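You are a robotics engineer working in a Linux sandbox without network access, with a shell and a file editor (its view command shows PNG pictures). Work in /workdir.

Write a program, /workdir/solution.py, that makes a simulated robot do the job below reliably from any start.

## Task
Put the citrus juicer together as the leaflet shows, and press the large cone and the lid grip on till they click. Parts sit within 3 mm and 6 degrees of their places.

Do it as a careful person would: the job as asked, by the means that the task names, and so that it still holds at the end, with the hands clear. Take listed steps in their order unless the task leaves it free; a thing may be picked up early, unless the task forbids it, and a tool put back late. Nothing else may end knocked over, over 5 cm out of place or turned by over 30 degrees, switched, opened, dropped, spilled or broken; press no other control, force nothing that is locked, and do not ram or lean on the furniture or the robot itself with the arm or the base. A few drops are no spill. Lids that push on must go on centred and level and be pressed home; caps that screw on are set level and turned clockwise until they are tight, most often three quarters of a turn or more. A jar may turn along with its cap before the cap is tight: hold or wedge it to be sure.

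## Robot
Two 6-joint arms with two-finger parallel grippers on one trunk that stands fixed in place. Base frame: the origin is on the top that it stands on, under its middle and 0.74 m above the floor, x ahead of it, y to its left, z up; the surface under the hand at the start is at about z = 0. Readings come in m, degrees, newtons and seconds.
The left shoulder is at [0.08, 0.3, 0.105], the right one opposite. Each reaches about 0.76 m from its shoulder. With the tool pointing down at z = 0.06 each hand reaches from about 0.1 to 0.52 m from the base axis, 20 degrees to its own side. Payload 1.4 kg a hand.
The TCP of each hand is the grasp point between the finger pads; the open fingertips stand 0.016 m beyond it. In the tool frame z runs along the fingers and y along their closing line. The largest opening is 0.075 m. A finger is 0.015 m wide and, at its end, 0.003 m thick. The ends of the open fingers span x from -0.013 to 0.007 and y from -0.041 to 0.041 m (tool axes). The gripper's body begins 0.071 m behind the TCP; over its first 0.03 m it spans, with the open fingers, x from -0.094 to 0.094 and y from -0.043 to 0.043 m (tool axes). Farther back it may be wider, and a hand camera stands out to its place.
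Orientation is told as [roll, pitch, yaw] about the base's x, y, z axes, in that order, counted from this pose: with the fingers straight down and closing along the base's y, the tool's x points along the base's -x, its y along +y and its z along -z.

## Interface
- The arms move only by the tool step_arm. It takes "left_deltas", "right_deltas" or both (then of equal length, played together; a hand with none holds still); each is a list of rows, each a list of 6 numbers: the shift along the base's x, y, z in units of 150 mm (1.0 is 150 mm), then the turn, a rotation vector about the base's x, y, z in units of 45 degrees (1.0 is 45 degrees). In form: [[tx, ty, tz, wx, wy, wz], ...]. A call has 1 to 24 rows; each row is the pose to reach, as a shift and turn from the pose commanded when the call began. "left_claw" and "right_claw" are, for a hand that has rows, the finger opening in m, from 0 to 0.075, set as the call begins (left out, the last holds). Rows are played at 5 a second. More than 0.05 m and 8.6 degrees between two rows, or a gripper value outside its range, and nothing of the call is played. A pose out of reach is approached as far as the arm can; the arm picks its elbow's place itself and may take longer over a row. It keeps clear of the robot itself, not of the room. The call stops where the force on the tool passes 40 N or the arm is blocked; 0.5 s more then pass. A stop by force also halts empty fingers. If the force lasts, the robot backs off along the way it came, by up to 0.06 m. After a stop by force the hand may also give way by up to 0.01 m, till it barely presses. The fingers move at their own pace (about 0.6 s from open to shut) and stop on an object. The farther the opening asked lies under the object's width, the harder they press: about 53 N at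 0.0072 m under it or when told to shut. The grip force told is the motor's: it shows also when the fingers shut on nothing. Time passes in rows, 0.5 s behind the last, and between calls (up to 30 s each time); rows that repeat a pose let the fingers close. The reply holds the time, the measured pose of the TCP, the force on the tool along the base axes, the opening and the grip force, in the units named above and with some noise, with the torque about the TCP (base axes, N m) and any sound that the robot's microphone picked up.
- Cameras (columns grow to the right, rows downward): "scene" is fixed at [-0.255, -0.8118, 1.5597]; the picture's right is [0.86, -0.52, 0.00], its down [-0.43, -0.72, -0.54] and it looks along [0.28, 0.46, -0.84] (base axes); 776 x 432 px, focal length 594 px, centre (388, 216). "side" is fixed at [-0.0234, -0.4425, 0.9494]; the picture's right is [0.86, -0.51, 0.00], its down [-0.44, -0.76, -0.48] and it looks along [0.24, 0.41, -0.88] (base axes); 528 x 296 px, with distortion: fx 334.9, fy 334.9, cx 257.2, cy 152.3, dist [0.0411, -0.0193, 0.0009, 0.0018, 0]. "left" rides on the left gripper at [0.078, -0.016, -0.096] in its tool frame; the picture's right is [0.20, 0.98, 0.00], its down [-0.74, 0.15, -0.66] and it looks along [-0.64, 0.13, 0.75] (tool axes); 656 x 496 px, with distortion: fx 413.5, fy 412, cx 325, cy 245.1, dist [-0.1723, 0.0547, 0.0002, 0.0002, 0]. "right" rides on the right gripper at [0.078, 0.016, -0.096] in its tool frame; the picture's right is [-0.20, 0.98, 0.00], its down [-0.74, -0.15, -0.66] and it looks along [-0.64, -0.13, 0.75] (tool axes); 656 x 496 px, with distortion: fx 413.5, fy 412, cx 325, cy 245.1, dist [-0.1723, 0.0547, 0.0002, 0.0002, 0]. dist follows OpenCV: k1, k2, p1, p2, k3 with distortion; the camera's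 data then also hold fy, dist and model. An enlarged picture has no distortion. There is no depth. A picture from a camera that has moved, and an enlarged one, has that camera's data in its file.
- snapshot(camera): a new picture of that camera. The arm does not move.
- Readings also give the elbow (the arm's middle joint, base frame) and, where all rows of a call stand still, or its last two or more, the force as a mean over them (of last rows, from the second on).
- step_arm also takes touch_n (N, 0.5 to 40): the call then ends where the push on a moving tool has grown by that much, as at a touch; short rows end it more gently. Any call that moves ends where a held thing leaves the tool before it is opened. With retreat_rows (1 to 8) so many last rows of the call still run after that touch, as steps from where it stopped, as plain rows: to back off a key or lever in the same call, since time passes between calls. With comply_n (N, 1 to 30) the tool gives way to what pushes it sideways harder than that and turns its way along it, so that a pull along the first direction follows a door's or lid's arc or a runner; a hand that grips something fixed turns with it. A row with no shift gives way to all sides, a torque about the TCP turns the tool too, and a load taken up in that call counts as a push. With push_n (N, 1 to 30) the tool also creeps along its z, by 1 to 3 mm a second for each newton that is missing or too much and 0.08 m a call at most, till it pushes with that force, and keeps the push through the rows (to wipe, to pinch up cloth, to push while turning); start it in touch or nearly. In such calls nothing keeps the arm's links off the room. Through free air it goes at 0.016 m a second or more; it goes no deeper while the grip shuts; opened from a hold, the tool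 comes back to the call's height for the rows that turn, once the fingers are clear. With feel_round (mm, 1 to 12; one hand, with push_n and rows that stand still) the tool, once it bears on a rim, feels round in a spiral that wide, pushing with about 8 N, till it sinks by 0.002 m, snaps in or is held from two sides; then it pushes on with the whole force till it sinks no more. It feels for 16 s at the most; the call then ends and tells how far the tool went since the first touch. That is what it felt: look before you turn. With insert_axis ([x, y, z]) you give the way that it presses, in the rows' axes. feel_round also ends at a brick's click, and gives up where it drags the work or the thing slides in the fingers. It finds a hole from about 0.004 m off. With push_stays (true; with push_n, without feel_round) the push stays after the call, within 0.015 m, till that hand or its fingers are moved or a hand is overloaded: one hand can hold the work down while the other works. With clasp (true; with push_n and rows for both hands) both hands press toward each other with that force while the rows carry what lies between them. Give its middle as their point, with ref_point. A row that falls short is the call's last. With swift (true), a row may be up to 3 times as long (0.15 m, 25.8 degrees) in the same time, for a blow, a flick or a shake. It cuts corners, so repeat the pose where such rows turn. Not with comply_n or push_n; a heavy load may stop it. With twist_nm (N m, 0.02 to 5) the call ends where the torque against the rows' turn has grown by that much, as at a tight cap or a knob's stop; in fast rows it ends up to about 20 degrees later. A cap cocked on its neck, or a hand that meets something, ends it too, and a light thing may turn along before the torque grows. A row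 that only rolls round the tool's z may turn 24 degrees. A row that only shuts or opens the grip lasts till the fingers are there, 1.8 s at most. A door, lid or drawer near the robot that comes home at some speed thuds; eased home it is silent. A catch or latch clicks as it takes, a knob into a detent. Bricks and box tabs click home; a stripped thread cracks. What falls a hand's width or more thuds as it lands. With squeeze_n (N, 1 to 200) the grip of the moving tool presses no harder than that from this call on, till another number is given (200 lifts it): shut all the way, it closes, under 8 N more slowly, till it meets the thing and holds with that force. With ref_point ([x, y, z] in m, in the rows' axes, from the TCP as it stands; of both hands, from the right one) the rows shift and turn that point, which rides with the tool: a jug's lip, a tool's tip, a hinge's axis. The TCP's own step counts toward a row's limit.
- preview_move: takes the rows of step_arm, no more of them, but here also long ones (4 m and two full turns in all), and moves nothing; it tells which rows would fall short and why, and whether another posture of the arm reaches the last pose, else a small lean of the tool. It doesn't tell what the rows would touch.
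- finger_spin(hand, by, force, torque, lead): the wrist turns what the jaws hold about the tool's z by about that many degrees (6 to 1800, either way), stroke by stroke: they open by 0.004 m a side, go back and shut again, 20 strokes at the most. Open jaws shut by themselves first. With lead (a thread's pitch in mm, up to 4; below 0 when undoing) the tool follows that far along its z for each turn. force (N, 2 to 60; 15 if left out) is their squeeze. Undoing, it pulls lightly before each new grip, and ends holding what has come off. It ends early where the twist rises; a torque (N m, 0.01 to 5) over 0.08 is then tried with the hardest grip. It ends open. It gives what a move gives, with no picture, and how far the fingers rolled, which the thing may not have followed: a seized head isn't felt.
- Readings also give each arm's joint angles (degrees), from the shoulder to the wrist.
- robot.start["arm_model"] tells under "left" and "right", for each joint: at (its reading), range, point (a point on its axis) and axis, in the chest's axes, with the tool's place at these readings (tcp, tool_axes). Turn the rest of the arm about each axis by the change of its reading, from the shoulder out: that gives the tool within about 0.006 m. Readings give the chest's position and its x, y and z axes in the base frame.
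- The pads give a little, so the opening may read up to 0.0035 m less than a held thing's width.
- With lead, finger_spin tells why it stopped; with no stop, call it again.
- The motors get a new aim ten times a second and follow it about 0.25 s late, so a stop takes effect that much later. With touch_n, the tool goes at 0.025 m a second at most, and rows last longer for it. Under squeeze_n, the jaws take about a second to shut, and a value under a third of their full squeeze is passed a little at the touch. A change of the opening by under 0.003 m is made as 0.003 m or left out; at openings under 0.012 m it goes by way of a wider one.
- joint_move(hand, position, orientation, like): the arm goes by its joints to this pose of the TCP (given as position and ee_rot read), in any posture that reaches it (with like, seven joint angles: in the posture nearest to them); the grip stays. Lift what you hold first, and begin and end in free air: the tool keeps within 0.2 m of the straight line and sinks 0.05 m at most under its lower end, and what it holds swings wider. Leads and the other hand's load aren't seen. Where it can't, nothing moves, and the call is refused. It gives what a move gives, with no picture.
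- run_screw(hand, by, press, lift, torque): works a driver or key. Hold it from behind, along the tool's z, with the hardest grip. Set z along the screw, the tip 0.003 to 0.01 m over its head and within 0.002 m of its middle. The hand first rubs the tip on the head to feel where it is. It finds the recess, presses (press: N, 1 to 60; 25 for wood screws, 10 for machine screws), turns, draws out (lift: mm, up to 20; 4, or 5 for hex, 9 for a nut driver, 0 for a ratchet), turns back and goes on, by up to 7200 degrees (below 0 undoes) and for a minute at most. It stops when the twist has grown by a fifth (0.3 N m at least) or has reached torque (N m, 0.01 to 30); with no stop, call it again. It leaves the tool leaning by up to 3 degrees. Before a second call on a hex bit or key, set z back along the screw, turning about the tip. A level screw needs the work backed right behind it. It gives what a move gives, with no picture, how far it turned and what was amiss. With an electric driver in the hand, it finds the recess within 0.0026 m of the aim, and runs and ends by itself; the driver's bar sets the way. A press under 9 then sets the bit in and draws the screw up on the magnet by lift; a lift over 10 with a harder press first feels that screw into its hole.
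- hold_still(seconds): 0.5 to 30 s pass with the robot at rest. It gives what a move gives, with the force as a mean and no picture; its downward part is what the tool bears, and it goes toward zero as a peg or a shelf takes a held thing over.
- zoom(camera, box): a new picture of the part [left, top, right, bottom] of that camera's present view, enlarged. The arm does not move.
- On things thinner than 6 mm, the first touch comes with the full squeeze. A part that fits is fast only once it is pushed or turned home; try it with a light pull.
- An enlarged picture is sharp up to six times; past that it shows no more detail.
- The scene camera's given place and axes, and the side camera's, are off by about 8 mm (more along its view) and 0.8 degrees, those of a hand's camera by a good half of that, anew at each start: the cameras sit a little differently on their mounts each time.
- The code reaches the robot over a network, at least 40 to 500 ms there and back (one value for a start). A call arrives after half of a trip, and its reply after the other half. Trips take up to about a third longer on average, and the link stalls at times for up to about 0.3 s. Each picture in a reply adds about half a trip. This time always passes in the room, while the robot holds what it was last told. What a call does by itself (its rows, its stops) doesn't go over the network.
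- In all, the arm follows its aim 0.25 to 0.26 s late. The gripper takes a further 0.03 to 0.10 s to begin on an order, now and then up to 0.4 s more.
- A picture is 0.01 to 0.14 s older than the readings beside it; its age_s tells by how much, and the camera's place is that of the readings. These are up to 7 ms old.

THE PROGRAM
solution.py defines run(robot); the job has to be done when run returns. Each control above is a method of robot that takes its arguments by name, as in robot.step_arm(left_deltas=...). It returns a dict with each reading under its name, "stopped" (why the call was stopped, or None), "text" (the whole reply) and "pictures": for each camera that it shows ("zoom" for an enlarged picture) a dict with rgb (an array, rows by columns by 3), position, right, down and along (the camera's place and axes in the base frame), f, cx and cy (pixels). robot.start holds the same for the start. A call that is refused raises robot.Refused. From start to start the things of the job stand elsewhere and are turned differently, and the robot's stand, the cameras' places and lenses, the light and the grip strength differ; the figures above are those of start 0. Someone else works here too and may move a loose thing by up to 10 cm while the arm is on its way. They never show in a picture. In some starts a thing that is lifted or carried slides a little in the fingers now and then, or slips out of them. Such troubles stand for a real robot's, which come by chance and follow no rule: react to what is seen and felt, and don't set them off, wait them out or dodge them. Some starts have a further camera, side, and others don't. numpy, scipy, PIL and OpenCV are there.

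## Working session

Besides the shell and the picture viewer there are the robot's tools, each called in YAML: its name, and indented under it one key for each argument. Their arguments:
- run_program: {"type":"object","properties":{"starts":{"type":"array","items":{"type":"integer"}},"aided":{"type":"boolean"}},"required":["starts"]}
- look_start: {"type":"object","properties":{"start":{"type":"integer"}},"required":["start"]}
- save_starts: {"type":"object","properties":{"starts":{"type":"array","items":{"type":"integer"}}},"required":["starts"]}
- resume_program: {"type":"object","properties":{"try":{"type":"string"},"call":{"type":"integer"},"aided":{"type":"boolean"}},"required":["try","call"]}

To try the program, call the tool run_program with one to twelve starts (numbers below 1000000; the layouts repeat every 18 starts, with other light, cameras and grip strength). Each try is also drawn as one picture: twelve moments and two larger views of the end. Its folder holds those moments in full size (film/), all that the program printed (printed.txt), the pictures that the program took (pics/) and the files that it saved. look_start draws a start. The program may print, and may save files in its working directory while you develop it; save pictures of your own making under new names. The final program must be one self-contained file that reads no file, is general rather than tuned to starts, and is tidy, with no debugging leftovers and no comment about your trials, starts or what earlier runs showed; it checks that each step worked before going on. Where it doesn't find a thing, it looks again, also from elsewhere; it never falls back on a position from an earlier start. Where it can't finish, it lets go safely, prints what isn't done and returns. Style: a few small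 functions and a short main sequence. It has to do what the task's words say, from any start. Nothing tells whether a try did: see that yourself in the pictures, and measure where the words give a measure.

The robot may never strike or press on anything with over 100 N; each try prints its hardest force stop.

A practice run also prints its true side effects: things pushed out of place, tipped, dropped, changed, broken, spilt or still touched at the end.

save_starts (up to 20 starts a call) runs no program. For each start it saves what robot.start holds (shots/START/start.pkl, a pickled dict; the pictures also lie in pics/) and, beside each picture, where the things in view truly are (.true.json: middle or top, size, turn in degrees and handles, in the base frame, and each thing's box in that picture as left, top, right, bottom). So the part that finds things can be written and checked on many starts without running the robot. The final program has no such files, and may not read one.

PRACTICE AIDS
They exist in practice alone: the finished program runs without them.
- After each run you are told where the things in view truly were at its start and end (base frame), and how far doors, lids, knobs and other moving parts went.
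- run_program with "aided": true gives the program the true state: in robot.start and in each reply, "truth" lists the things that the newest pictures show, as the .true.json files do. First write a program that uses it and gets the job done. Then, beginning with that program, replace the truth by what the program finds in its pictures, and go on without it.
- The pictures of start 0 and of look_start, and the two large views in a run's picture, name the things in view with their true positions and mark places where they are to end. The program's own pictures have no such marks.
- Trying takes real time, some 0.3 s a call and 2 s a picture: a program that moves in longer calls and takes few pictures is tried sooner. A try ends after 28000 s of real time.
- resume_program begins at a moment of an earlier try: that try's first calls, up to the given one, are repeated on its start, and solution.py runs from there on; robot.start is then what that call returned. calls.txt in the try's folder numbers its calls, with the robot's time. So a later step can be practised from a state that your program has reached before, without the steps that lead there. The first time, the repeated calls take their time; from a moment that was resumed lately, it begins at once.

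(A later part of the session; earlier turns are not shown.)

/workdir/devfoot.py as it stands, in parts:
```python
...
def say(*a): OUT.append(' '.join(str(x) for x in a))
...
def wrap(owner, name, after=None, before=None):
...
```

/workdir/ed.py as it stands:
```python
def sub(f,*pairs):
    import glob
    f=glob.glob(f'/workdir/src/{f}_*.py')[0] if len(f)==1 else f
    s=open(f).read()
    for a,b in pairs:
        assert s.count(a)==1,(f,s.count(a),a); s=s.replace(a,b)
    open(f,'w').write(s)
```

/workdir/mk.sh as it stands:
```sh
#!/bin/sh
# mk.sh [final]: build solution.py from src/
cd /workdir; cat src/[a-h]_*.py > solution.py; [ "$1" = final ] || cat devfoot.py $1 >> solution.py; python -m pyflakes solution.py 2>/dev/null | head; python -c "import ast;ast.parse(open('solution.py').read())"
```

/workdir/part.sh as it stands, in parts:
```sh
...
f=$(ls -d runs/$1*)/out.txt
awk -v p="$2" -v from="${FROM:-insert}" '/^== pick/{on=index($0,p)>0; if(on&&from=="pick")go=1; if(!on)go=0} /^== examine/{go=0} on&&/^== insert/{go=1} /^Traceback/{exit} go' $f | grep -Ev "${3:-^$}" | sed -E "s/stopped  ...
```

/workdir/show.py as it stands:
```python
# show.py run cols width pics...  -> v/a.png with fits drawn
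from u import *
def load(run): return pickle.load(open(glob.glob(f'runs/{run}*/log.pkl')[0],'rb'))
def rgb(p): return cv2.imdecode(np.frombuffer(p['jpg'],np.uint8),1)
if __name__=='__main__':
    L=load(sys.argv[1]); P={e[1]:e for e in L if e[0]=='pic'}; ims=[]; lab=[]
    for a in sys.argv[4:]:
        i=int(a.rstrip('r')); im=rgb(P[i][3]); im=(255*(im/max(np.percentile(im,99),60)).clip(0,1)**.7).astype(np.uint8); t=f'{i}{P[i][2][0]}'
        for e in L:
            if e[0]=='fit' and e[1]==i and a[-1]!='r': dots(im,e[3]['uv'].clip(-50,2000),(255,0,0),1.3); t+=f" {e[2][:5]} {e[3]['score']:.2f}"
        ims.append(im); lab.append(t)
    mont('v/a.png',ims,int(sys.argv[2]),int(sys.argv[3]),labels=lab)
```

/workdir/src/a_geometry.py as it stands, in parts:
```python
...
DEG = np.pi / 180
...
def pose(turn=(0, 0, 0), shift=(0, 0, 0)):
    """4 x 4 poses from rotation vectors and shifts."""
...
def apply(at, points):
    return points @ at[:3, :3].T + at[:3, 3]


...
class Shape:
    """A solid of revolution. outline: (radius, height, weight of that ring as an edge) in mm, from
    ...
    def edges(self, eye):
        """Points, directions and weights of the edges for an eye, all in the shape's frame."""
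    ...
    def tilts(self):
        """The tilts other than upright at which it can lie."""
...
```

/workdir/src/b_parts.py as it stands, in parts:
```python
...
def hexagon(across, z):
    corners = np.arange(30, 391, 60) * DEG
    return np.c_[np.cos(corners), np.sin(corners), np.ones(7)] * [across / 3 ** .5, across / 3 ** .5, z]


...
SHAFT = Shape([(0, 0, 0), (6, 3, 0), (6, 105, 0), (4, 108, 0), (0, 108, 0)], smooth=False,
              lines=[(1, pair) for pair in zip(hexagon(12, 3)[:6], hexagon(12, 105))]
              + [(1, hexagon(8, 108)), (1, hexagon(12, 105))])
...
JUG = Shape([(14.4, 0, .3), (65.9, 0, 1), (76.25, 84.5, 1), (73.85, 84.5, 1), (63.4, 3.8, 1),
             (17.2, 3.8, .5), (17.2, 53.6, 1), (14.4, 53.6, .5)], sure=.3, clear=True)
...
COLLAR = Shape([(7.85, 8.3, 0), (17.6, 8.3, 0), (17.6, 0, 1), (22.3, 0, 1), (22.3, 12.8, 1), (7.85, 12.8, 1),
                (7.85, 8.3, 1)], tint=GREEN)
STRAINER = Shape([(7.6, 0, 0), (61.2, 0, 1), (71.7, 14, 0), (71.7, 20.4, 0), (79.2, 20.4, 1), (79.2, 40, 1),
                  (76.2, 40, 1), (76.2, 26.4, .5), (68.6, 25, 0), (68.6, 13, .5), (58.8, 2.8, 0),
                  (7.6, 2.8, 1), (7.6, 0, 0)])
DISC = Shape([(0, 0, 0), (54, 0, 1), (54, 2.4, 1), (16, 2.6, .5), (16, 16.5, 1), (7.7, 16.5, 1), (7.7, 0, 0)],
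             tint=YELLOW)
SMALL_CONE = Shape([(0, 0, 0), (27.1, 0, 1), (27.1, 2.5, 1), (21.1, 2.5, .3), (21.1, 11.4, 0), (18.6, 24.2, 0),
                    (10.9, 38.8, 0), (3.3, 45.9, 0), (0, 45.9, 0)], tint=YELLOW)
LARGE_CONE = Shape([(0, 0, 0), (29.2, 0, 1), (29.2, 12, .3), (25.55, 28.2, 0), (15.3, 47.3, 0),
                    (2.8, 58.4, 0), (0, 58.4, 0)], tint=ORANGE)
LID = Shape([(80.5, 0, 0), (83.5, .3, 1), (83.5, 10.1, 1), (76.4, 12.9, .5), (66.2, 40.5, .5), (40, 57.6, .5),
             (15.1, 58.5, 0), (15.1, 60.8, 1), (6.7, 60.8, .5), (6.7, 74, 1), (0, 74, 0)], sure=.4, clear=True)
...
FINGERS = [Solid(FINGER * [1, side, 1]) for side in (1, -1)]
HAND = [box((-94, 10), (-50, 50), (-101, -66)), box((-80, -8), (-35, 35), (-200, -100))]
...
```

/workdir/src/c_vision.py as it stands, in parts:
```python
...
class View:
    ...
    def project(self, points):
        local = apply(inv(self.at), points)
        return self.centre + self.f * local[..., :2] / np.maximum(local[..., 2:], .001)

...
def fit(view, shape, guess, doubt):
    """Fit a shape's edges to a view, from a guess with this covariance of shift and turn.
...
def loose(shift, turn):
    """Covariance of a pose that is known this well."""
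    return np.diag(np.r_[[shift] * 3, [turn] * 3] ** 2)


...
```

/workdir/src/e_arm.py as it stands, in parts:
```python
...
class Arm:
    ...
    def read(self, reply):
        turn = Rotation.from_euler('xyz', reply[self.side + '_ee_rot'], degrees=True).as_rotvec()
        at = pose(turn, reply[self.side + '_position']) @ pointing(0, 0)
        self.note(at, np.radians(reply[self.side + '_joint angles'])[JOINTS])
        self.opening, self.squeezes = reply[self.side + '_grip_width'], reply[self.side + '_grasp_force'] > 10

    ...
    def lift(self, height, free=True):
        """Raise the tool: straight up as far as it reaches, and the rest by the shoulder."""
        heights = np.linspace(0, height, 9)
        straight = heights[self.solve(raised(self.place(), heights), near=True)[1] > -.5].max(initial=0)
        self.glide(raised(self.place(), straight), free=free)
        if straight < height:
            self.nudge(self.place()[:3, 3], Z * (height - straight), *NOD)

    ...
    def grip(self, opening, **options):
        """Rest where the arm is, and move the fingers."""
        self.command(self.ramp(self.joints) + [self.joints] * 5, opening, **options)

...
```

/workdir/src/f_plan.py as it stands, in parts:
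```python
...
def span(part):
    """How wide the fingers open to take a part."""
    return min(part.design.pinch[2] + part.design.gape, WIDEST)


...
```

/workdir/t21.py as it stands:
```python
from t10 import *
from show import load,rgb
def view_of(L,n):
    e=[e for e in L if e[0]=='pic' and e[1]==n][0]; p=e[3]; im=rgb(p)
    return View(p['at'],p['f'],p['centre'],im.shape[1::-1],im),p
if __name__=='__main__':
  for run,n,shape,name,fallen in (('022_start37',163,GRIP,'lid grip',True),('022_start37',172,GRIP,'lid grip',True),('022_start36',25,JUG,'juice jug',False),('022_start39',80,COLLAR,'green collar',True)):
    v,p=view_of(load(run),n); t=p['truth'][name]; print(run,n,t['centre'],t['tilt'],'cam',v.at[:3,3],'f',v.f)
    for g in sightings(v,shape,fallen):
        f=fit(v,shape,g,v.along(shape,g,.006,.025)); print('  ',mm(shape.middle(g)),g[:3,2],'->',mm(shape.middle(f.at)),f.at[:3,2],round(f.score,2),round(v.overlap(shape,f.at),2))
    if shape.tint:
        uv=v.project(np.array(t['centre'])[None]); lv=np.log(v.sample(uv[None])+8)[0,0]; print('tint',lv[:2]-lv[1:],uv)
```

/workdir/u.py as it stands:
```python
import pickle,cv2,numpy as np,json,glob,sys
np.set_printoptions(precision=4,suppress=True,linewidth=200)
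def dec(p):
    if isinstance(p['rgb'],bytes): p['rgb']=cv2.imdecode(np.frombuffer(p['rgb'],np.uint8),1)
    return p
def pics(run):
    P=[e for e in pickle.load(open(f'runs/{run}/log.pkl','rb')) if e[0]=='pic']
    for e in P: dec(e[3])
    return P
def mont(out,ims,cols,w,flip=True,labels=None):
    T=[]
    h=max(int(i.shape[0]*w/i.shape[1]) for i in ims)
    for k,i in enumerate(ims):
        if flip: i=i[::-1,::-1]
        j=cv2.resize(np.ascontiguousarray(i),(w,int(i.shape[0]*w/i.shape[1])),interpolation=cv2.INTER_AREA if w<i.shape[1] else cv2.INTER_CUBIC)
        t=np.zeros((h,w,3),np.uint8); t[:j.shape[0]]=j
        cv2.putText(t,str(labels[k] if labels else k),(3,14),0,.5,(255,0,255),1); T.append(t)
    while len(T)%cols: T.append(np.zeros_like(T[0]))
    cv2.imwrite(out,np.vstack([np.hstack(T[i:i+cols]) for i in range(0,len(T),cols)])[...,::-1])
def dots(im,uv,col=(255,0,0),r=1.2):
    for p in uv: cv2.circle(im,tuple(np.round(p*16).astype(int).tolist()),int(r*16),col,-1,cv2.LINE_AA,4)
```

```bash
cd /workdir && python show.py 032_start191 3 430 36 38 39 40 44 45
```

```text
(no output)
```

View /workdir/v/a.png

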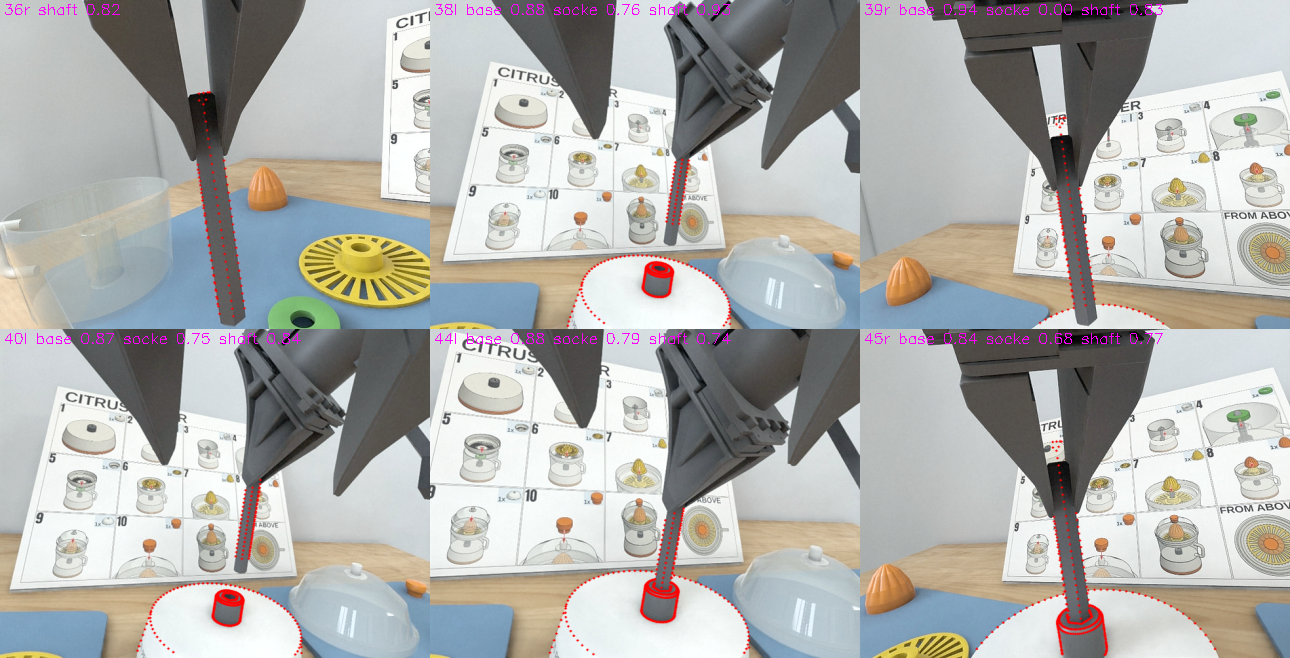

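```bash
cd /workdir && cat show.py | head -30; cat > t59.py <<'EOF'
from t21 import *
ims=[]
for run,ns in (('032_start191',(36,38,39,40)),):
  L=load(run)
  for n in ns:
    v,p=view_of(L,n); f=[e[3] for e in L if e[0]=='fit' and e[1]==n and e[2]=='shaft'][-1]; v.at=f['cam']
    c=v.project(apply(f['at'],np.array([[0,0,-.004*(n>36)]])))[0].astype(int); r=36
    im=np.pad(v.rgb,((r,r),(r,r),(0,0)))[c[1]:c[1]+2*r,c[0]:c[0]+2*r]; im=cv2.resize(im,None,fx=4,fy=4,interpolation=cv2.INTER_CUBIC)
    if n==36:
      for P in (hexagon(12,3)/1e3,hexagon(8,0)/1e3):
        for uv in v.project(apply(f['at'],P)): cv2.circle(im,tuple(((uv-c+r+.5)*4).astype(int)),2,(255,0,0),-1)
    ims.append(im)
cv2.imwrite('v/a.png',np.hstack(ims)[...,::-1])
EOF
python t59.py
```

```text
# show.py run cols width pics...  -> v/a.png with fits drawn
from u import *
def load(run): return pickle.load(open(glob.glob(f'runs/{run}*/log.pkl')[0],'rb'))
def rgb(p): return cv2.imdecode(np.frombuffer(p['jpg'],np.uint8),1)
if __name__=='__main__':
    L=load(sys.argv[1]); P={e[1]:e for e in L if e[0]=='pic'}; ims=[]; lab=[]
    for a in sys.argv[4:]:
        i=int(a.rstrip('r')); im=rgb(P[i][3]); im=(255*(im/max(np.percentile(im,99),60)).clip(0,1)**.7).astype(np.uint8); t=f'{i}{P[i][2][0]}'
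        for e in L:
            if e[0]=='fit' and e[1]==i and a[-1]!='r': dots(im,e[3]['uv'].clip(-50,2000),(255,0,0),1.3); t+=f" {e[2][:5]} {e[3]['score']:.2f}"
        ims.append(im); lab.append(t)
    mont('v/a.png',ims,int(sys.argv[2]),int(sys.argv[3]),labels=lab)
```

View /workdir/v/a.png

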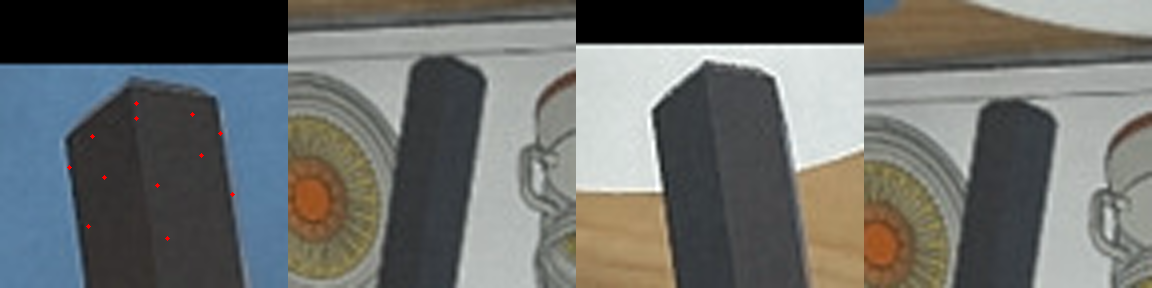

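```bash
cd /workdir && cat > t60.py <<'EOF'
from t21 import *
SHAPES = {n: s for n, s in list(globals().items()) if isinstance(s, (Shape, Solid))} | {'F0': FINGERS[0], 'F1': FINGERS[1]} | {f'H{i}': h for i, h in enumerate(HAND)}
def mk(foot,top): return Shape([(0, 0, 0), (6, 3, 0), (6, 105, 0), (4, 108, 0), (0, 108, 0)], smooth=False,
              lines=[(1, pair) for pair in zip(hexagon(12, 3)[:6], hexagon(12, 105))]
              + [(top, hexagon(8, 108)), (1, hexagon(12, 105))]+[(foot,hexagon(12,3))]*(foot>0))
V={'old':mk(0,1),'f3':mk(3,1),'f4t2':mk(4,2)}
res={k:[] for k in V}
for run in ('032_start191','032_start180','032_start190','032_start194','032_start199','032_start203'):
  L=load(run); F=[e for e in L if e[0]=='fit' and e[2]=='shaft' and e[3]['carrier'] in ('left','right')][:5]
  for e in F:
    v,p=view_of(L,e[1]); f=e[3]; v.at=f['cam']; v.blockers=[(SHAPES[n],at) for n,at in f['blockers'] if n]
    o=f'{run[4:]} p{e[1]}'
    for k,s in V.items():
        r=[fit(v,s,f['at']@pose(shift=Z*d),loose(.007,8*DEG)) for d in (-.008,-.004,0,.004,.008)]
        z=[(inv(f['at'])@x.at)[2,3]*1e3 for x in r]; res[k].append(np.ptp(z))
        o+=f' | {k} {np.round(z).astype(int)} {np.mean([x.score for x in r]):.2f}'
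    print(o)
print({k:np.round([np.mean(x),np.mean(np.array(x)>3)],2) for k,x in res.items()})
EOF
python t60.py | sed -E 's/ +/ /g'
```

```text
start191 p36 | old [0 0 0 0 0] 0.81 | f3 [ 0 -2 -2 7 8] 0.76 | f4t2 [0 0 0 0 8] 0.77
start191 p38 | old [-8 -4 0 4 8] 0.93 | f3 [-18 -3 0 4 7] 0.78 | f4t2 [-18 -3 0 3 7] 0.75
start191 p39 | old [-9 -9 2 2 2] 0.82 | f3 [-9 -4 2 3 12] 0.76 | f4t2 [-9 -9 2 3 3] 0.77
start191 p40 | old [-8 -4 0 4 8] 0.87 | f3 [-12 -12 -11 4 7] 0.77 | f4t2 [-12 -12 -11 3 7] 0.74
start191 p41 | old [-9 -9 2 2 2] 0.82 | f3 [-9 -4 2 3 11] 0.75 | f4t2 [-9 -4 2 2 2] 0.75
start180 p31 | old [0 0 0 0 1] 0.83 | f3 [-3 -3 -3 1 9] 0.81 | f4t2 [-3 -3 -3 0 9] 0.81
start180 p33 | old [0 0 0 0 0] 0.83 | f3 [-3 -3 -3 0 0] 0.82 | f4t2 [0 0 0 0 0] 0.83
start180 p34 | old [-8 -4 0 4 8] 0.79 | f3 [-6 -5 -3 -2 -1] 0.77 | f4t2 [-6 -5 -4 -2 -1] 0.77
start180 p35 | old [0 0 0 0 1] 0.80 | f3 [-3 -3 0 0 0] 0.82 | f4t2 [ 0 -3 0 0 0] 0.82
start180 p36 | old [-8 -4 0 4 8] 0.80 | f3 [-6 -5 -3 -2 -1] 0.78 | f4t2 [-6 -5 -4 -2 -1] 0.77
start190 p43 | old [0 0 0 0 0] 0.76 | f3 [-1 0 0 0 0] 0.79 | f4t2 [0 0 0 0 0] 0.79
start190 p45 | old [0 0 0 0 0] 0.82 | f3 [0 0 0 0 4] 0.81 | f4t2 [0 0 0 0 0] 0.84
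start190 p46 | old [-8 -4 0 4 8] 0.61 | f3 [-5 -4 -3 -1 0] 0.62 | f4t2 [-5 -4 -3 -2 0] 0.63
start190 p47 | old [0 0 0 0 0] 0.81 | f3 [0 0 0 0 0] 0.82 | f4t2 [0 0 0 0 0] 0.82
start190 p48 | old [-8 -4 0 4 8] 0.59 | f3 [-5 -4 -3 -1 0] 0.62 | f4t2 [-5 -4 -3 -2 0] 0.64
start194 p24 | old [-2 0 1 1 15] 0.79 | f3 [-1 -1 -1 -1 15] 0.80 | f4t2 [-3 -1 -1 1 12] 0.74
start194 p26 | old [-1 0 0 0 1] 0.87 | f3 [-1 -1 0 0 0] 0.87 | f4t2 [-1 0 0 0 2] 0.84
start194 p27 | old [-8 -4 0 4 8] 0.74 | f3 [-5 -4 -3 -1 0] 0.73 | f4t2 [-5 -4 -3 -2 0] 0.73
start194 p28 | old [0 0 1 1 1] 0.86 | f3 [-6 0 0 0 2] 0.84 | f4t2 [0 0 0 1 1] 0.84
start194 p29 | old [-8 -4 0 4 8] 0.77 | f3 [-5 -4 -3 -2 8] 0.73 | f4t2 [-5 -4 -3 -2 8] 0.73
start199 p24 | old [0 0 0 0 1] 0.81 | f3 [-1 -1 -1 0 0] 0.81 | f4t2 [-1 -1 0 0 0] 0.80
start199 p26 | old [-8 -4 0 4 8] 0.72 | f3 [-6 -5 -4 -3 -1] 0.71 | f4t2 [-7 -5 -4 -3 -1] 0.71
start199 p27 | old [0 0 0 0 0] 0.87 | f3 [-1 -1 -1 -1 0] 0.86 | f4t2 [-1 0 0 0 0] 0.85
start199 p28 | old [-8 -4 0 4 8] 0.70 | f3 [-11 -4 -4 -2 0] 0.66 | f4t2 [-11 -5 -4 -3 -1] 0.66
start199 p29 | old [0 0 0 0 0] 0.87 | f3 [-1 -1 -1 0 0] 0.85 | f4t2 [-1 0 0 0 0] 0.85
start203 p43 | old [0 0 0 1 1] 0.79 | f3 [-1 -2 -2 -2 0] 0.79 | f4t2 [0 0 0 0 0] 0.79
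start203 p45 | old [-8 -4 0 4 8] 0.76 | f3 [-4 -3 -3 -2 -2] 0.70 | f4t2 [-4 -3 -3 -2 -2] 0.69
start203 p46 | old [-3 0 0 -3 0] 0.81 | f3 [-4 -4 -4 -4 6] 0.79 | f4t2 [-4 -4 -3 -3 -3] 0.81
start203 p47 | old [-8 -4 0 4 8] 0.78 | f3 [-6 -6 -5 -5 7] 0.71 | f4t2 [-6 -6 -5 -5 7] 0.71
start203 p48 | old [-3 0 0 0 0] 0.80 | f3 [-6 -6 -6 -5 7] 0.80 | f4t2 [-4 -6 -3 -2 7] 0.78
{'old': array([8.23, 0.57]), 'f3': array([8.1, 0.7]), 'f4t2': array([6.57, 0.57])}
```

```bash
cd /workdir && cat > t61.py <<'EOF'
exec(open('t60.py').read().split("res={")[0])
s=V['f3']; ims=[]
for run,n in (('032_start180',34),('032_start190',46),('032_start191',38),('032_start203',46)):
    L=load(run); e=[e for e in L if e[0]=='fit' and e[2]=='shaft' and e[1]==n][0]
    v,p=view_of(L,n); f=e[3]; v.at=f['cam']; v.blockers=[(SHAPES[n],at) for n,at in f['blockers'] if n]
    r=fit(v,s,f['at']@pose(shift=-Z*.004),loose(.007,8*DEG)); E=v.edges(s,r.at)
    c=v.project(apply(r.at,np.array([[0,0,0.003]])))[0].astype(int); R=36
    im=np.pad(v.rgb,((R,R),(R,R),(0,0)))[c[1]:c[1]+2*R,c[0]:c[0]+2*R]; im=cv2.resize(im,None,fx=4,fy=4,interpolation=cv2.INTER_CUBIC)
    for uv,w in zip(E.uv,E.weight): cv2.circle(im,tuple(((uv-c+R+.5)*4).astype(int)),2,(255,0,0) if w>1.01 else (0,255,0),-1)
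    ims.append(im); print(np.sqrt(np.diag(r.cov))[:3]*1e3,E.weight[E.weight>1.01])
cv2.imwrite('v/a.png',np.hstack(ims)[...,::-1])
EOF
python t61.py
```

```text
[4.0319 3.0053 3.7209] [3. 3. 3. 3. 3. 3. 3. 3.]
[4.253  2.7905 3.7074] [3. 3. 3. 3. 3. 3. 3. 3.]
[5.4159 2.8656 5.517 ] [2.0826 2.1074 3.     3.     3.     3.     2.113  2.088 ]
[2.4783 1.0769 1.2695] [3. 3. 3. 3. 3. 3. 3.]
```

View /workdir/v/a.png

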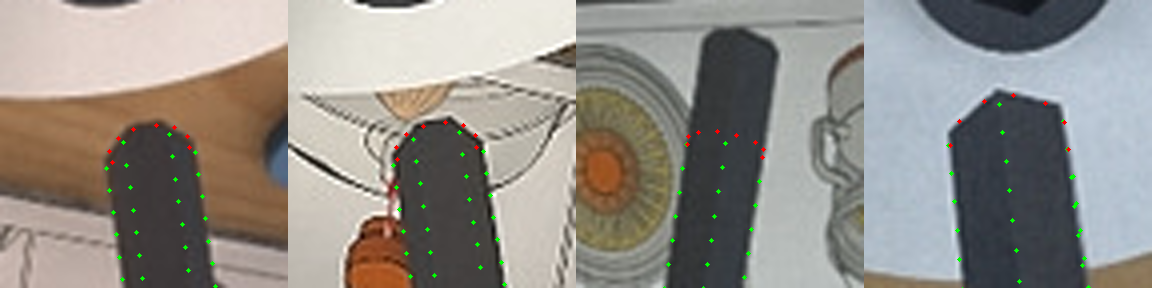

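```bash
cd /workdir && python - <<'EOF'
from ed import sub
sub('b',("+ [(1, hexagon(8, 108)), (1, hexagon(12, 105))])","+ [(2, hexagon(8, 108)), (1, hexagon(12, 105)), (4, hexagon(12, 2))])"))
EOF
cat > x7.py <<'EOF'
DROP = ['shaft']; STOP = 2
def _drop(arm):
    if arm.load.name in DROP:
        DROP.remove(arm.load.name); say('== DROP', arm.load.name)
        arm.lift(.02)
        part, arm.load = arm.load, None
        arm.grip(span(part)); arm.load = part
        arm.grip(0)
wrap(None, 'hover', before=_drop)
def _stop(cell):
    if len(cell.stack) >= STOP: raise RuntimeError('stop')
wrap(None, 'advance', before=_stop)
EOF
./mk.sh x7.py; python - <<'EOF'
exec(open('/workdir/t10.py').read().split('def world')[0])
for s in (SHAFT,COLLAR,DISC,SMALL_CONE,LARGE_CONE,LID,JUG,STRAINER): print(np.degrees(s.tilts()))
EOF
```

```text
[90.]
[ 90. 180.]
[180.]
[111.39 117.81]
[102.7  118.22]
[180.   153.78]
[180.    83.02]
[180.]
```

run_program:
  starts: [191,2,7]
  aided: true

```text
start 191: the program ran to its end; ended at 324 s after 124 calls; force stops 0; side effects: none; picture: runs/033_start191/film.png
truly, at the start (base frame, m): juicer motor base middle [0.392, 0.1, 0.038], turned 179.0 degrees; drive shaft middle [0.223, 0.268, 0.062], turned -96.0 degrees; juice jug middle [0.232, 0.481, 0.051], turned 132.0 degrees; green collar middle [0.288, 0.272, 0.015], turned -17.0 degrees; white strainer middle [0.297, -0.255, 0.028], turned -90.0 degrees; pulp disc middle [0.386, 0.268, 0.017], turned 86.0 degrees; small cone middle [0.115, -0.04, 0.023], turned 86.0 degrees; juicer lid middle [0.445, -0.11, 0.045], turned -90.0 degrees; large cone middle [0.482, 0.432, 0.037], turned -56.0 degrees; lid grip middle [0.489, -0.304, 0.019], turned 89.0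 degrees; blue drying board middle [0.355, 0.375, 0.017], turned -96.0 degrees; blue drying board middle [0.375, -0.18, 0.004], turned -90.0 degrees; red napkin middle [0.308, -0.472, 0.021], its own corners [[0.313, -0.452, 0.001], [0.404, -0.496, 0.002], [0.371, -0.39, 0.001], [0.207, -0.434, 0.001]], 33% lying open; juicer leaflet middle [0.668, 0.095, 0.133], turned -88.0 degrees
truly, at the end (base frame, m): juicer motor base middle [0.392, 0.1, 0.038], turned 179.0 degrees; drive shaft middle [0.391, 0.101, 0.109], turned -122.0 degrees; juice jug middle [0.232, 0.481, 0.051], turned 132.0 degrees; green collar middle [0.288, 0.272, 0.015], turned -17.0 degrees; white strainer middle [0.297, -0.255, 0.028], turned -90.0 degrees; pulp disc middle [0.386, 0.268, 0.017], turned 86.0 degrees; small cone middle [0.115, -0.04, 0.023], turned 86.0 degrees; juicer lid middle [0.445, -0.11, 0.045], turned -90.0 degrees; large cone middle [0.482, 0.432, 0.037], turned -56.0 degrees; lid grip middle [0.489, -0.304, 0.019], turned 89.0 degrees; juicer leaflet middle [0.668, 0.095, 0.133], turned -88.0 degrees; blue drying board middle [0.375, -0.18, 0.004], turned -90.0 degrees; blue drying board middle [0.355, 0.375, 0.017], turned -96.0 degrees
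the shaft slipped out; trying again
calls 124 t 323.4 cpu 147

start 2: the program ran to its end; ended at 316 s after 138 calls; force stops 0; side effects: none; picture: runs/033_start2/film.png
truly, at the start (base frame, m): juicer motor base middle [0.341, 0.015, 0.038], turned -10.0 degrees; drive shaft middle [0.247, 0.176, 0.062], turned -91.0 degrees; juice jug middle [0.239, 0.431, 0.051], turned -145.0 degrees; green collar middle [0.331, 0.25, 0.015], turned -131.0 degrees; white strainer middle [0.297, -0.355, 0.028], turned -90.0 degrees; pulp disc middle [0.462, 0.183, 0.017], turned 7.0 degrees; small cone middle [0.101, -0.123, 0.023], turned 151.0 degrees; juicer lid middle [0.445, -0.21, 0.045], turned -90.0 degrees; large cone middle [0.434, 0.392, 0.037], turned 112.0 degrees; lid grip middle [0.486, -0.334, 0.019], turned -73.0 degrees; blue drying board middle [0.369, 0.294, 0.017], turned -91.0 degrees; blue drying board middle [0.375, -0.28, 0.004], turned -90.0 degrees; red napkin middle [0.308, -0.572, 0.021], its own corners [[0.313, -0.552, 0.001], [0.404, -0.596, 0.002], [0.371, -0.49, 0.001], [0.207, -0.534, 0.001]], 33% lying open; juicer leaflet middle [0.672, 0.073, 0.133], turned -91.0 degrees
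truly, at the end (base frame, m): juicer motor base middle [0.341, 0.015, 0.038], turned -10.0 degrees; drive shaft middle [0.342, 0.014, 0.109], turned -72.0 degrees; juice jug middle [0.239, 0.431, 0.051], turned -145.0 degrees; green collar middle [0.331, 0.25, 0.015], turned -131.0 degrees; white strainer middle [0.297, -0.355, 0.028], turned -90.0 degrees; pulp disc middle [0.462, 0.183, 0.017], turned 7.0 degrees; small cone middle [0.101, -0.123, 0.023], turned 151.0 degrees; juicer lid middle [0.445, -0.21, 0.045], turned -90.0 degrees; large cone middle [0.434, 0.392, 0.037], turned 112.0 degrees; lid grip middle [0.486, -0.334, 0.019], turned -73.0 degrees; blue drying board middle [0.375, -0.28, 0.004], turned -90.0 degrees; blue drying board middle [0.369, 0.294, 0.017], turned -91.0 degrees; juicer leaflet middle [0.672, 0.073, 0.133], turned -91.0 degrees
the shaft slipped out; trying again
calls 138 t 314.6 cpu 133

start 7: the program ran to its end; ended at 318 s after 131 calls; force stops 0; side effects: none; picture: runs/033_start7/film.png
truly, at the start (base frame, m): juicer motor base middle [0.372, 0.056, 0.038], turned -86.0 degrees; drive shaft middle [0.255, 0.21, 0.062], turned -90.0 degrees; juice jug middle [0.273, 0.431, 0.051], turned -133.0 degrees; green collar middle [0.343, 0.225, 0.015], turned 83.0 degrees; white strainer middle [0.264, -0.276, 0.028], turned 176.0 degrees; pulp disc middle [0.465, 0.24, 0.017], turned -90.0 degrees; small cone middle [0.226, -0.075, 0.031], turned -170.0 degrees; juicer lid middle [0.445, -0.16, 0.045], turned -90.0 degrees; large cone middle [0.515, 0.375, 0.037], turned -94.0 degrees; lid grip middle [0.511, -0.392, 0.019], turned 169.0 degrees; blue drying board middle [0.375, 0.33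, 0.017], turned -90.0 degrees; blue drying board middle [0.375, -0.23, 0.004], turned -90.0 degrees; red napkin middle [0.308, -0.522, 0.021], its own corners [[0.313, -0.502, 0.001], [0.404, -0.546, 0.002], [0.371, -0.44, 0.001], [0.207, -0.484, 0.001]], 33% lying open; juicer leaflet middle [0.658, 0.053, 0.133], turned -92.0 degrees
truly, at the end (base frame, m): juicer motor base middle [0.372, 0.056, 0.038], turned -86.0 degrees; drive shaft middle [0.372, 0.057, 0.109], turned -148.0 degrees; juice jug middle [0.273, 0.431, 0.051], turned -133.0 degrees; green collar middle [0.343, 0.225, 0.015], turned 83.0 degrees; white strainer middle [0.264, -0.276, 0.028], turned 176.0 degrees; pulp disc middle [0.465, 0.24, 0.017], turned -90.0 degrees; small cone middle [0.226, -0.075, 0.031], turned -170.0 degrees; juicer lid middle [0.445, -0.16, 0.045], turned -90.0 degrees; large cone middle [0.515, 0.375, 0.037], turned -94.0 degrees; lid grip middle [0.511, -0.392, 0.019], turned 169.0 degrees; blue drying board middle [0.375, -0.23, 0.004], turned -90.0 degrees; juicer leaflet middle [0.658, 0.053, 0.133], turned -92.0 degrees; blue drying board middle [0.375, 0.33, 0.017], turned -90.0 degrees
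the shaft slipped out; trying again
calls 131 t 316.4 cpu 108
```

```bash
cd /workdir && for s in 191 2 7; do echo "--- $s"; sed -n '/== DROP/,$p' runs/033_start$s/out.txt | grep -v "^#" | grep "shaft\|==\|!!" | head -16 | sed -E "s/ +/ /g; s/ n[0-9]+ inn/ inn/" | cut -c1-150; done
```

```text
--- 191
== DROP shaft
!! SETBACK the shaft slipped out
== seek 
 detect left shaft False False
 detect right shaft False False
 detect right shaft False False
 p42 s shaft: ok 0.70 inn [0. 0. 0.] 0.0 sd 101.3 err [ 9.7 -18. -13.2] tilt 4.3/0 yaw -1.7/-64.0
 detect scene shaft False 0.7
== examine shaft
 p44 r shaft: ok 0.75 inn [11.9 6.1 3.6] 4.9 sd 6.3 err [-2.3 0.9 -0. ] tilt 0.5/0 yaw -3.9/-64.0
== plan shaft left tilt 29.6 to None
== pick left shaft 
 p45 l shaft: ok 0.78 inn [-0.1 0.3 1.1] 0.6 sd 2.4 err [-2.3 1. 0.1] tilt 0.4/0 yaw -3.1/-64.0
 p46 l shaft: ok 0.75 inn [-0.6 -0. 0.8] 0.5 sd 1.3 err [-2.2 0.9 -0. ] tilt 0.3/0 yaw -2.8/-64.0
 p47 l shaft: ok 0.77 inn [-0.5 -0.1 1. ] 0.5 sd 1.4 err [-2.2 0.8 -0.1] tilt 0.3/0 yaw -2.6/-64.0
 p48 l shaft: ok 0.87 inn [-0.3 -0.6 -0.3] 0.1 sd 3.0 err [-1.6 -0.2 -0. ] tilt 1.0/1 yaw -1.9/-64.0
--- 2
== DROP shaft
!! SETBACK the shaft slipped out
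== seek 
 detect left shaft False False
 detect right shaft False False
 detect right shaft False False
 detect scene shaft False False
 detect right shaft False False
 p46 s shaft: ok 0.62 inn [0. 0. 0.] 0.0 sd 101.4 err [13.1 3.7 -5.2] tilt 0.7/0 yaw 5.2/-93.0
 detect scene shaft False 0.62
== examine shaft
 p50 l shaft: ok 0.70 inn [-4.4 1.2 -2.9] 1.3 sd 6.9 err [10.3 -0.7 -1.9] tilt 0.8/0 yaw 27.4/-93.0
== plan shaft left tilt 24.3 to None
== pick left shaft 
 p51 l shaft: ok 0.66 inn [-3.6 1.1 1.1] 0.4 sd 2.1 err [ 9.8 -2.5 -0.4] tilt 0.6/0 yaw 28.0/-93.0
 p52 l shaft: ok 0.68 inn [-0.5 2.3 3.6] 5.4 sd 1.3 err [10.7 -4.8 1.2] tilt 4.6/0 yaw 28.8/-93.0
--- 7
== DROP shaft
!! SETBACK the shaft slipped out
== seek 
 detect left shaft False False
 detect right shaft False False
 detect right shaft False False
 detect scene shaft False False
 detect right shaft False False
 p42 s shaft: ok 0.60 inn [0. 0. 0.] 0.0 sd 101.4 err [ 5.6 5. -4.7] tilt 0.5/0 yaw 6.3/-83.0
 detect scene shaft False 0.6
== examine shaft
 p44 r shaft: ok 0.78 inn [ 4. 4.2 -3.9] 3.0 sd 7.5 err [ 5. 6.4 -2.4] tilt 1.9/0 yaw 36.7/-83.0
== plan shaft left tilt 26.2 to None
== pick left shaft 
 p45 l shaft: ok 0.73 inn [-2.9 0.9 -1.6] 1.7 sd 3.9 err [ 4.6 4. -1.8] tilt 0.7/0 yaw 37.2/-83.0
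 p46 l shaft: ok 0.71 inn [ 0.5 0.8 -0.5] 0.3 sd 1.5 err [ 4.9 4.2 -1.6] tilt 0.7/0 yaw 37.6/-83.0
```

```bash
cd /workdir && sed -i 's/        arm.lift(.02)/        arm.glide(pose(shift=[-.03, -.055, .01]) @ arm.place())/' x7.py && ./mk.sh x7.py
```

```text
(no output)
```

run_program:
  starts: [191,2,7]
  aided: true

```text
start 191: the program ran to its end; ended at 324 s after 126 calls; force stops 0; side effects: none; picture: runs/034_start191/film.png
truly, at the start (base frame, m): juicer motor base middle [0.392, 0.1, 0.038], turned 179.0 degrees; drive shaft middle [0.223, 0.268, 0.062], turned -96.0 degrees; juice jug middle [0.232, 0.481, 0.051], turned 132.0 degrees; green collar middle [0.288, 0.272, 0.015], turned -17.0 degrees; white strainer middle [0.297, -0.255, 0.028], turned -90.0 degrees; pulp disc middle [0.386, 0.268, 0.017], turned 86.0 degrees; small cone middle [0.115, -0.04, 0.023], turned 86.0 degrees; juicer lid middle [0.445, -0.11, 0.045], turned -90.0 degrees; large cone middle [0.482, 0.432, 0.037], turned -56.0 degrees; lid grip middle [0.489, -0.304, 0.019], turned 89.0 degrees; blue drying board middle [0.355, 0.375, 0.017], turned -96.0 degrees; blue drying board middle [0.375, -0.18, 0.004], turned -90.0 degrees; red napkin middle [0.308, -0.472, 0.021], its own corners [[0.313, -0.452, 0.001], [0.404, -0.496, 0.002], [0.371, -0.39, 0.001], [0.207, -0.434, 0.001]], 33% lying open; juicer leaflet middle [0.668, 0.095, 0.133], turned -88.0 degrees
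truly, at the end (base frame, m): juicer motor base middle [0.392, 0.1, 0.038], turned 179.0 degrees; drive shaft middle [0.391, 0.1, 0.109], turned -62.0 degrees; juice jug middle [0.232, 0.481, 0.051], turned 132.0 degrees; green collar middle [0.288, 0.272, 0.015], turned -17.0 degrees; white strainer middle [0.297, -0.255, 0.028], turned -90.0 degrees; pulp disc middle [0.386, 0.268, 0.017], turned 86.0 degrees; small cone middle [0.115, -0.04, 0.023], turned 86.0 degrees; juicer lid middle [0.445, -0.11, 0.045], turned -90.0 degrees; large cone middle [0.482, 0.432, 0.037], turned -56.0 degrees; lid grip middle [0.489, -0.304, 0.019], turned 89.0 degrees; juicer leaflet middle [0.668, 0.095, 0.133], turned -88.0 degrees; blue drying board middle [0.375, -0.18, 0.004], turned -90.0 degrees; blue drying board middle [0.355, 0.375, 0.017], turned -96.0 degrees
the shaft slipped out; trying again
calls 126 t 323.4 cpu 149

start 2: the program ran to its end; ended at 282 s after 124 calls; force stops 0; side effects: none; picture: runs/034_start2/film.png
truly, at the start (base frame, m): juicer motor base middle [0.341, 0.015, 0.038], turned -10.0 degrees; drive shaft middle [0.247, 0.176, 0.062], turned -91.0 degrees; juice jug middle [0.239, 0.431, 0.051], turned -145.0 degrees; green collar middle [0.331, 0.25, 0.015], turned -131.0 degrees; white strainer middle [0.297, -0.355, 0.028], turned -90.0 degrees; pulp disc middle [0.462, 0.183, 0.017], turned 7.0 degrees; small cone middle [0.101, -0.123, 0.023], turned 151.0 degrees; juicer lid middle [0.445, -0.21, 0.045], turned -90.0 degrees; large cone middle [0.434, 0.392, 0.037], turned 112.0 degrees; lid grip middle [0.486, -0.334, 0.019], turned -73.0 degrees; blue drying board middle [0.369, 0.294, 0.017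], turned -91.0 degrees; blue drying board middle [0.375, -0.28, 0.004], turned -90.0 degrees; red napkin middle [0.308, -0.572, 0.021], its own corners [[0.313, -0.552, 0.001], [0.404, -0.596, 0.002], [0.371, -0.49, 0.001], [0.207, -0.534, 0.001]], 33% lying open; juicer leaflet middle [0.672, 0.073, 0.133], turned -91.0 degrees
truly, at the end (base frame, m): juicer motor base middle [0.341, 0.015, 0.038], turned -10.0 degrees; drive shaft middle [0.341, 0.015, 0.109], turned -128.0 degrees; juice jug middle [0.239, 0.431, 0.051], turned -145.0 degrees; green collar middle [0.331, 0.25, 0.015], turned -131.0 degrees; white strainer middle [0.297, -0.355, 0.028], turned -90.0 degrees; pulp disc middle [0.462, 0.183, 0.017], turned 7.0 degrees; small cone middle [0.101, -0.123, 0.023], turned 151.0 degrees; juicer lid middle [0.445, -0.21, 0.045], turned -90.0 degrees; large cone middle [0.434, 0.392, 0.037], turned 112.0 degrees; lid grip middle [0.486, -0.334, 0.019], turned -73.0 degrees; blue drying board middle [0.369, 0.294, 0.017], turned -91.0 degrees; juicer leaflet middle [0.672, 0.073, 0.133], turned -91.0 degrees; blue drying board middle [0.375, -0.28, 0.004], turned -90.0 degrees
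the shaft slipped out; trying again
calls 124 t 280.7 cpu 135

start 7: the program ran to its end; ended at 308 s after 124 calls; force stops 0; side effects: none; picture: runs/034_start7/film.png
truly, at the start (base frame, m): juicer motor base middle [0.372, 0.056, 0.038], turned -86.0 degrees; drive shaft middle [0.255, 0.21, 0.062], turned -90.0 degrees; juice jug middle [0.273, 0.431, 0.051], turned -133.0 degrees; green collar middle [0.343, 0.225, 0.015], turned 83.0 degrees; white strainer middle [0.264, -0.276, 0.028], turned 176.0 degrees; pulp disc middle [0.465, 0.24, 0.017], turned -90.0 degrees; small cone middle [0.226, -0.075, 0.031], turned -170.0 degrees; juicer lid middle [0.445, -0.16, 0.045], turned -90.0 degrees; large cone middle [0.515, 0.375, 0.037], turned -94.0 degrees; lid grip middle [0.511, -0.392, 0.019], turned 169.0 degrees; blue drying board middle [0.375, 0.33, 0.017], turned -90.0 degrees; blue drying board middle [0.375, -0.23, 0.004], turned -90.0 degrees; red napkin middle [0.308, -0.522, 0.021], its own corners [[0.313, -0.502, 0.001], [0.404, -0.546, 0.002], [0.371, -0.44, 0.001], [0.207, -0.484, 0.001]], 33% lying open; juicer leaflet middle [0.658, 0.053, 0.133], turned -92.0 degrees
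truly, at the end (base frame, m): juicer motor base middle [0.372, 0.056, 0.038], turned -86.0 degrees; drive shaft middle [0.372, 0.057, 0.109], turned -147.0 degrees; juice jug middle [0.273, 0.431, 0.051], turned -133.0 degrees; green collar middle [0.343, 0.225, 0.015], turned 83.0 degrees; white strainer middle [0.264, -0.276, 0.028], turned 176.0 degrees; pulp disc middle [0.465, 0.24, 0.017], turned -90.0 degrees; small cone middle [0.226, -0.075, 0.031], turned -170.0 degrees; juicer lid middle [0.445, -0.16, 0.045], turned -90.0 degrees; large cone middle [0.515, 0.375, 0.037], turned -94.0 degrees; lid grip middle [0.511, -0.392, 0.019], turned 169.0 degrees; juicer leaflet middle [0.658, 0.053, 0.133], turned -92.0 degrees; blue drying board middle [0.375, -0.23, 0.004], turned -90.0 degrees; blue drying board middle [0.375, 0.33, 0.017], turned -90.0 degrees
the shaft slipped out; trying again
calls 124 t 307.6 cpu 107
```

```bash
cd /workdir && for s in 191 2 7; do echo "--- $s"; sed -n '/== DROP/,$p' runs/034_start$s/out.txt | grep "p[0-9]* . shaft\|plan\|!!\|heard" | head -7 | sed -E "s/ +/ /g; s/ n[0-9]+ inn/ inn/" | cut -c1-150; done
```

```text
--- 191
!! SETBACK the shaft slipped out
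 p39 r shaft: ok 0.59 inn [0. 0. 0.] 0.0 sd 101.3 err [-3.9 -6.9 4.8] tilt 1.0/0 yaw 12.6/-96.0
 p40 r shaft: ok 0.77 inn [-0.3 -0.4 4.6] 1.5 sd 4.5 err [-3.1 -4.7 2.8] tilt 0.7/0 yaw 23.7/-96.0
== plan shaft left tilt 25.0 to None
 p41 l shaft: ok 0.77 inn [ 1.3 -2.9 1.2] 0.4 sd 3.1 err [-3. -3.2 1.4] tilt 0.6/0 yaw 24.6/-96.0
 p42 l shaft: ok 0.78 inn [ 0.4 -1. 1. ] 0.2 sd 1.1 err [-2.9 -3. 1.2] tilt 0.6/0 yaw 25.0/-96.0
 p43 l shaft: ok 0.74 inn [ 0.3 -0.4 1.6] 0.1 sd 1.2 err [-2.9 -3.1 1.1] tilt 0.5/0 yaw 25.3/-96.0
--- 2
!! SETBACK the shaft slipped out
 p40 r shaft: ok 0.62 inn [0. 0. 0.] 0.0 sd 101.3 err [ 3.9 -0.1 2.6] tilt 0.6/0 yaw -7.0/-90.0
 p41 r shaft: ok 0.79 inn [0.5 0.2 4.9] 2.1 sd 4.5 err [ 4.7 -1.1 3.5] tilt 0.5/0 yaw 30.2/-90.0
== plan shaft right tilt 29.6 to None
 p42 r shaft: ok 0.71 inn [0.2 2.2 3.8] 3.1 sd 2.3 err [ 5.3 -1.1 3.4] tilt 0.5/0 yaw 28.9/-90.0
 p43 r shaft: ok 0.66 inn [ 0.2 -0.2 2.3] 0.1 sd 1.6 err [ 5.4 -1. 3.1] tilt 0.5/0 yaw 28.4/-90.0
 p44 r shaft: ok 0.66 inn [-0.1 -2.3 2.9] 0.2 sd 1.6 err [ 5.2 -0.9 2.5] tilt 0.5/0 yaw 28.0/-90.0
--- 7
!! SETBACK the shaft slipped out
 p38 s shaft: ok 0.63 inn [0. 0. 0.] 0.0 sd 101.4 err [ 3.1 4.8 -4.5] tilt 1.0/1 yaw 7.6/-90.0
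 p39 r shaft: ok 0.81 inn [-1.1 0.3 7.1] 1.1 sd 5.8 err [-2.4 -0.8 1.4] tilt 1.6/1 yaw 31.1/-90.0
== plan shaft left tilt 29.2 to None
 p40 l shaft: ok 0.72 inn [0.5 0.9 3.5] 0.9 sd 3.5 err [-1.3 -1.6 1.8] tilt 1.1/1 yaw 31.8/-90.0
 p41 l shaft: ok 0.74 inn [-0.1 -1. 1.8] 0.5 sd 1.4 err [-1.5 -1.6 1.7] tilt 1.0/1 yaw 32.2/-90.0
 p42 l shaft: ok 0.73 inn [-0.1 -0.1 0.3] 0.3 sd 1.4 err [-1.4 -1.8 1.7] tilt 0.9/1 yaw 31.8/-90.0
```

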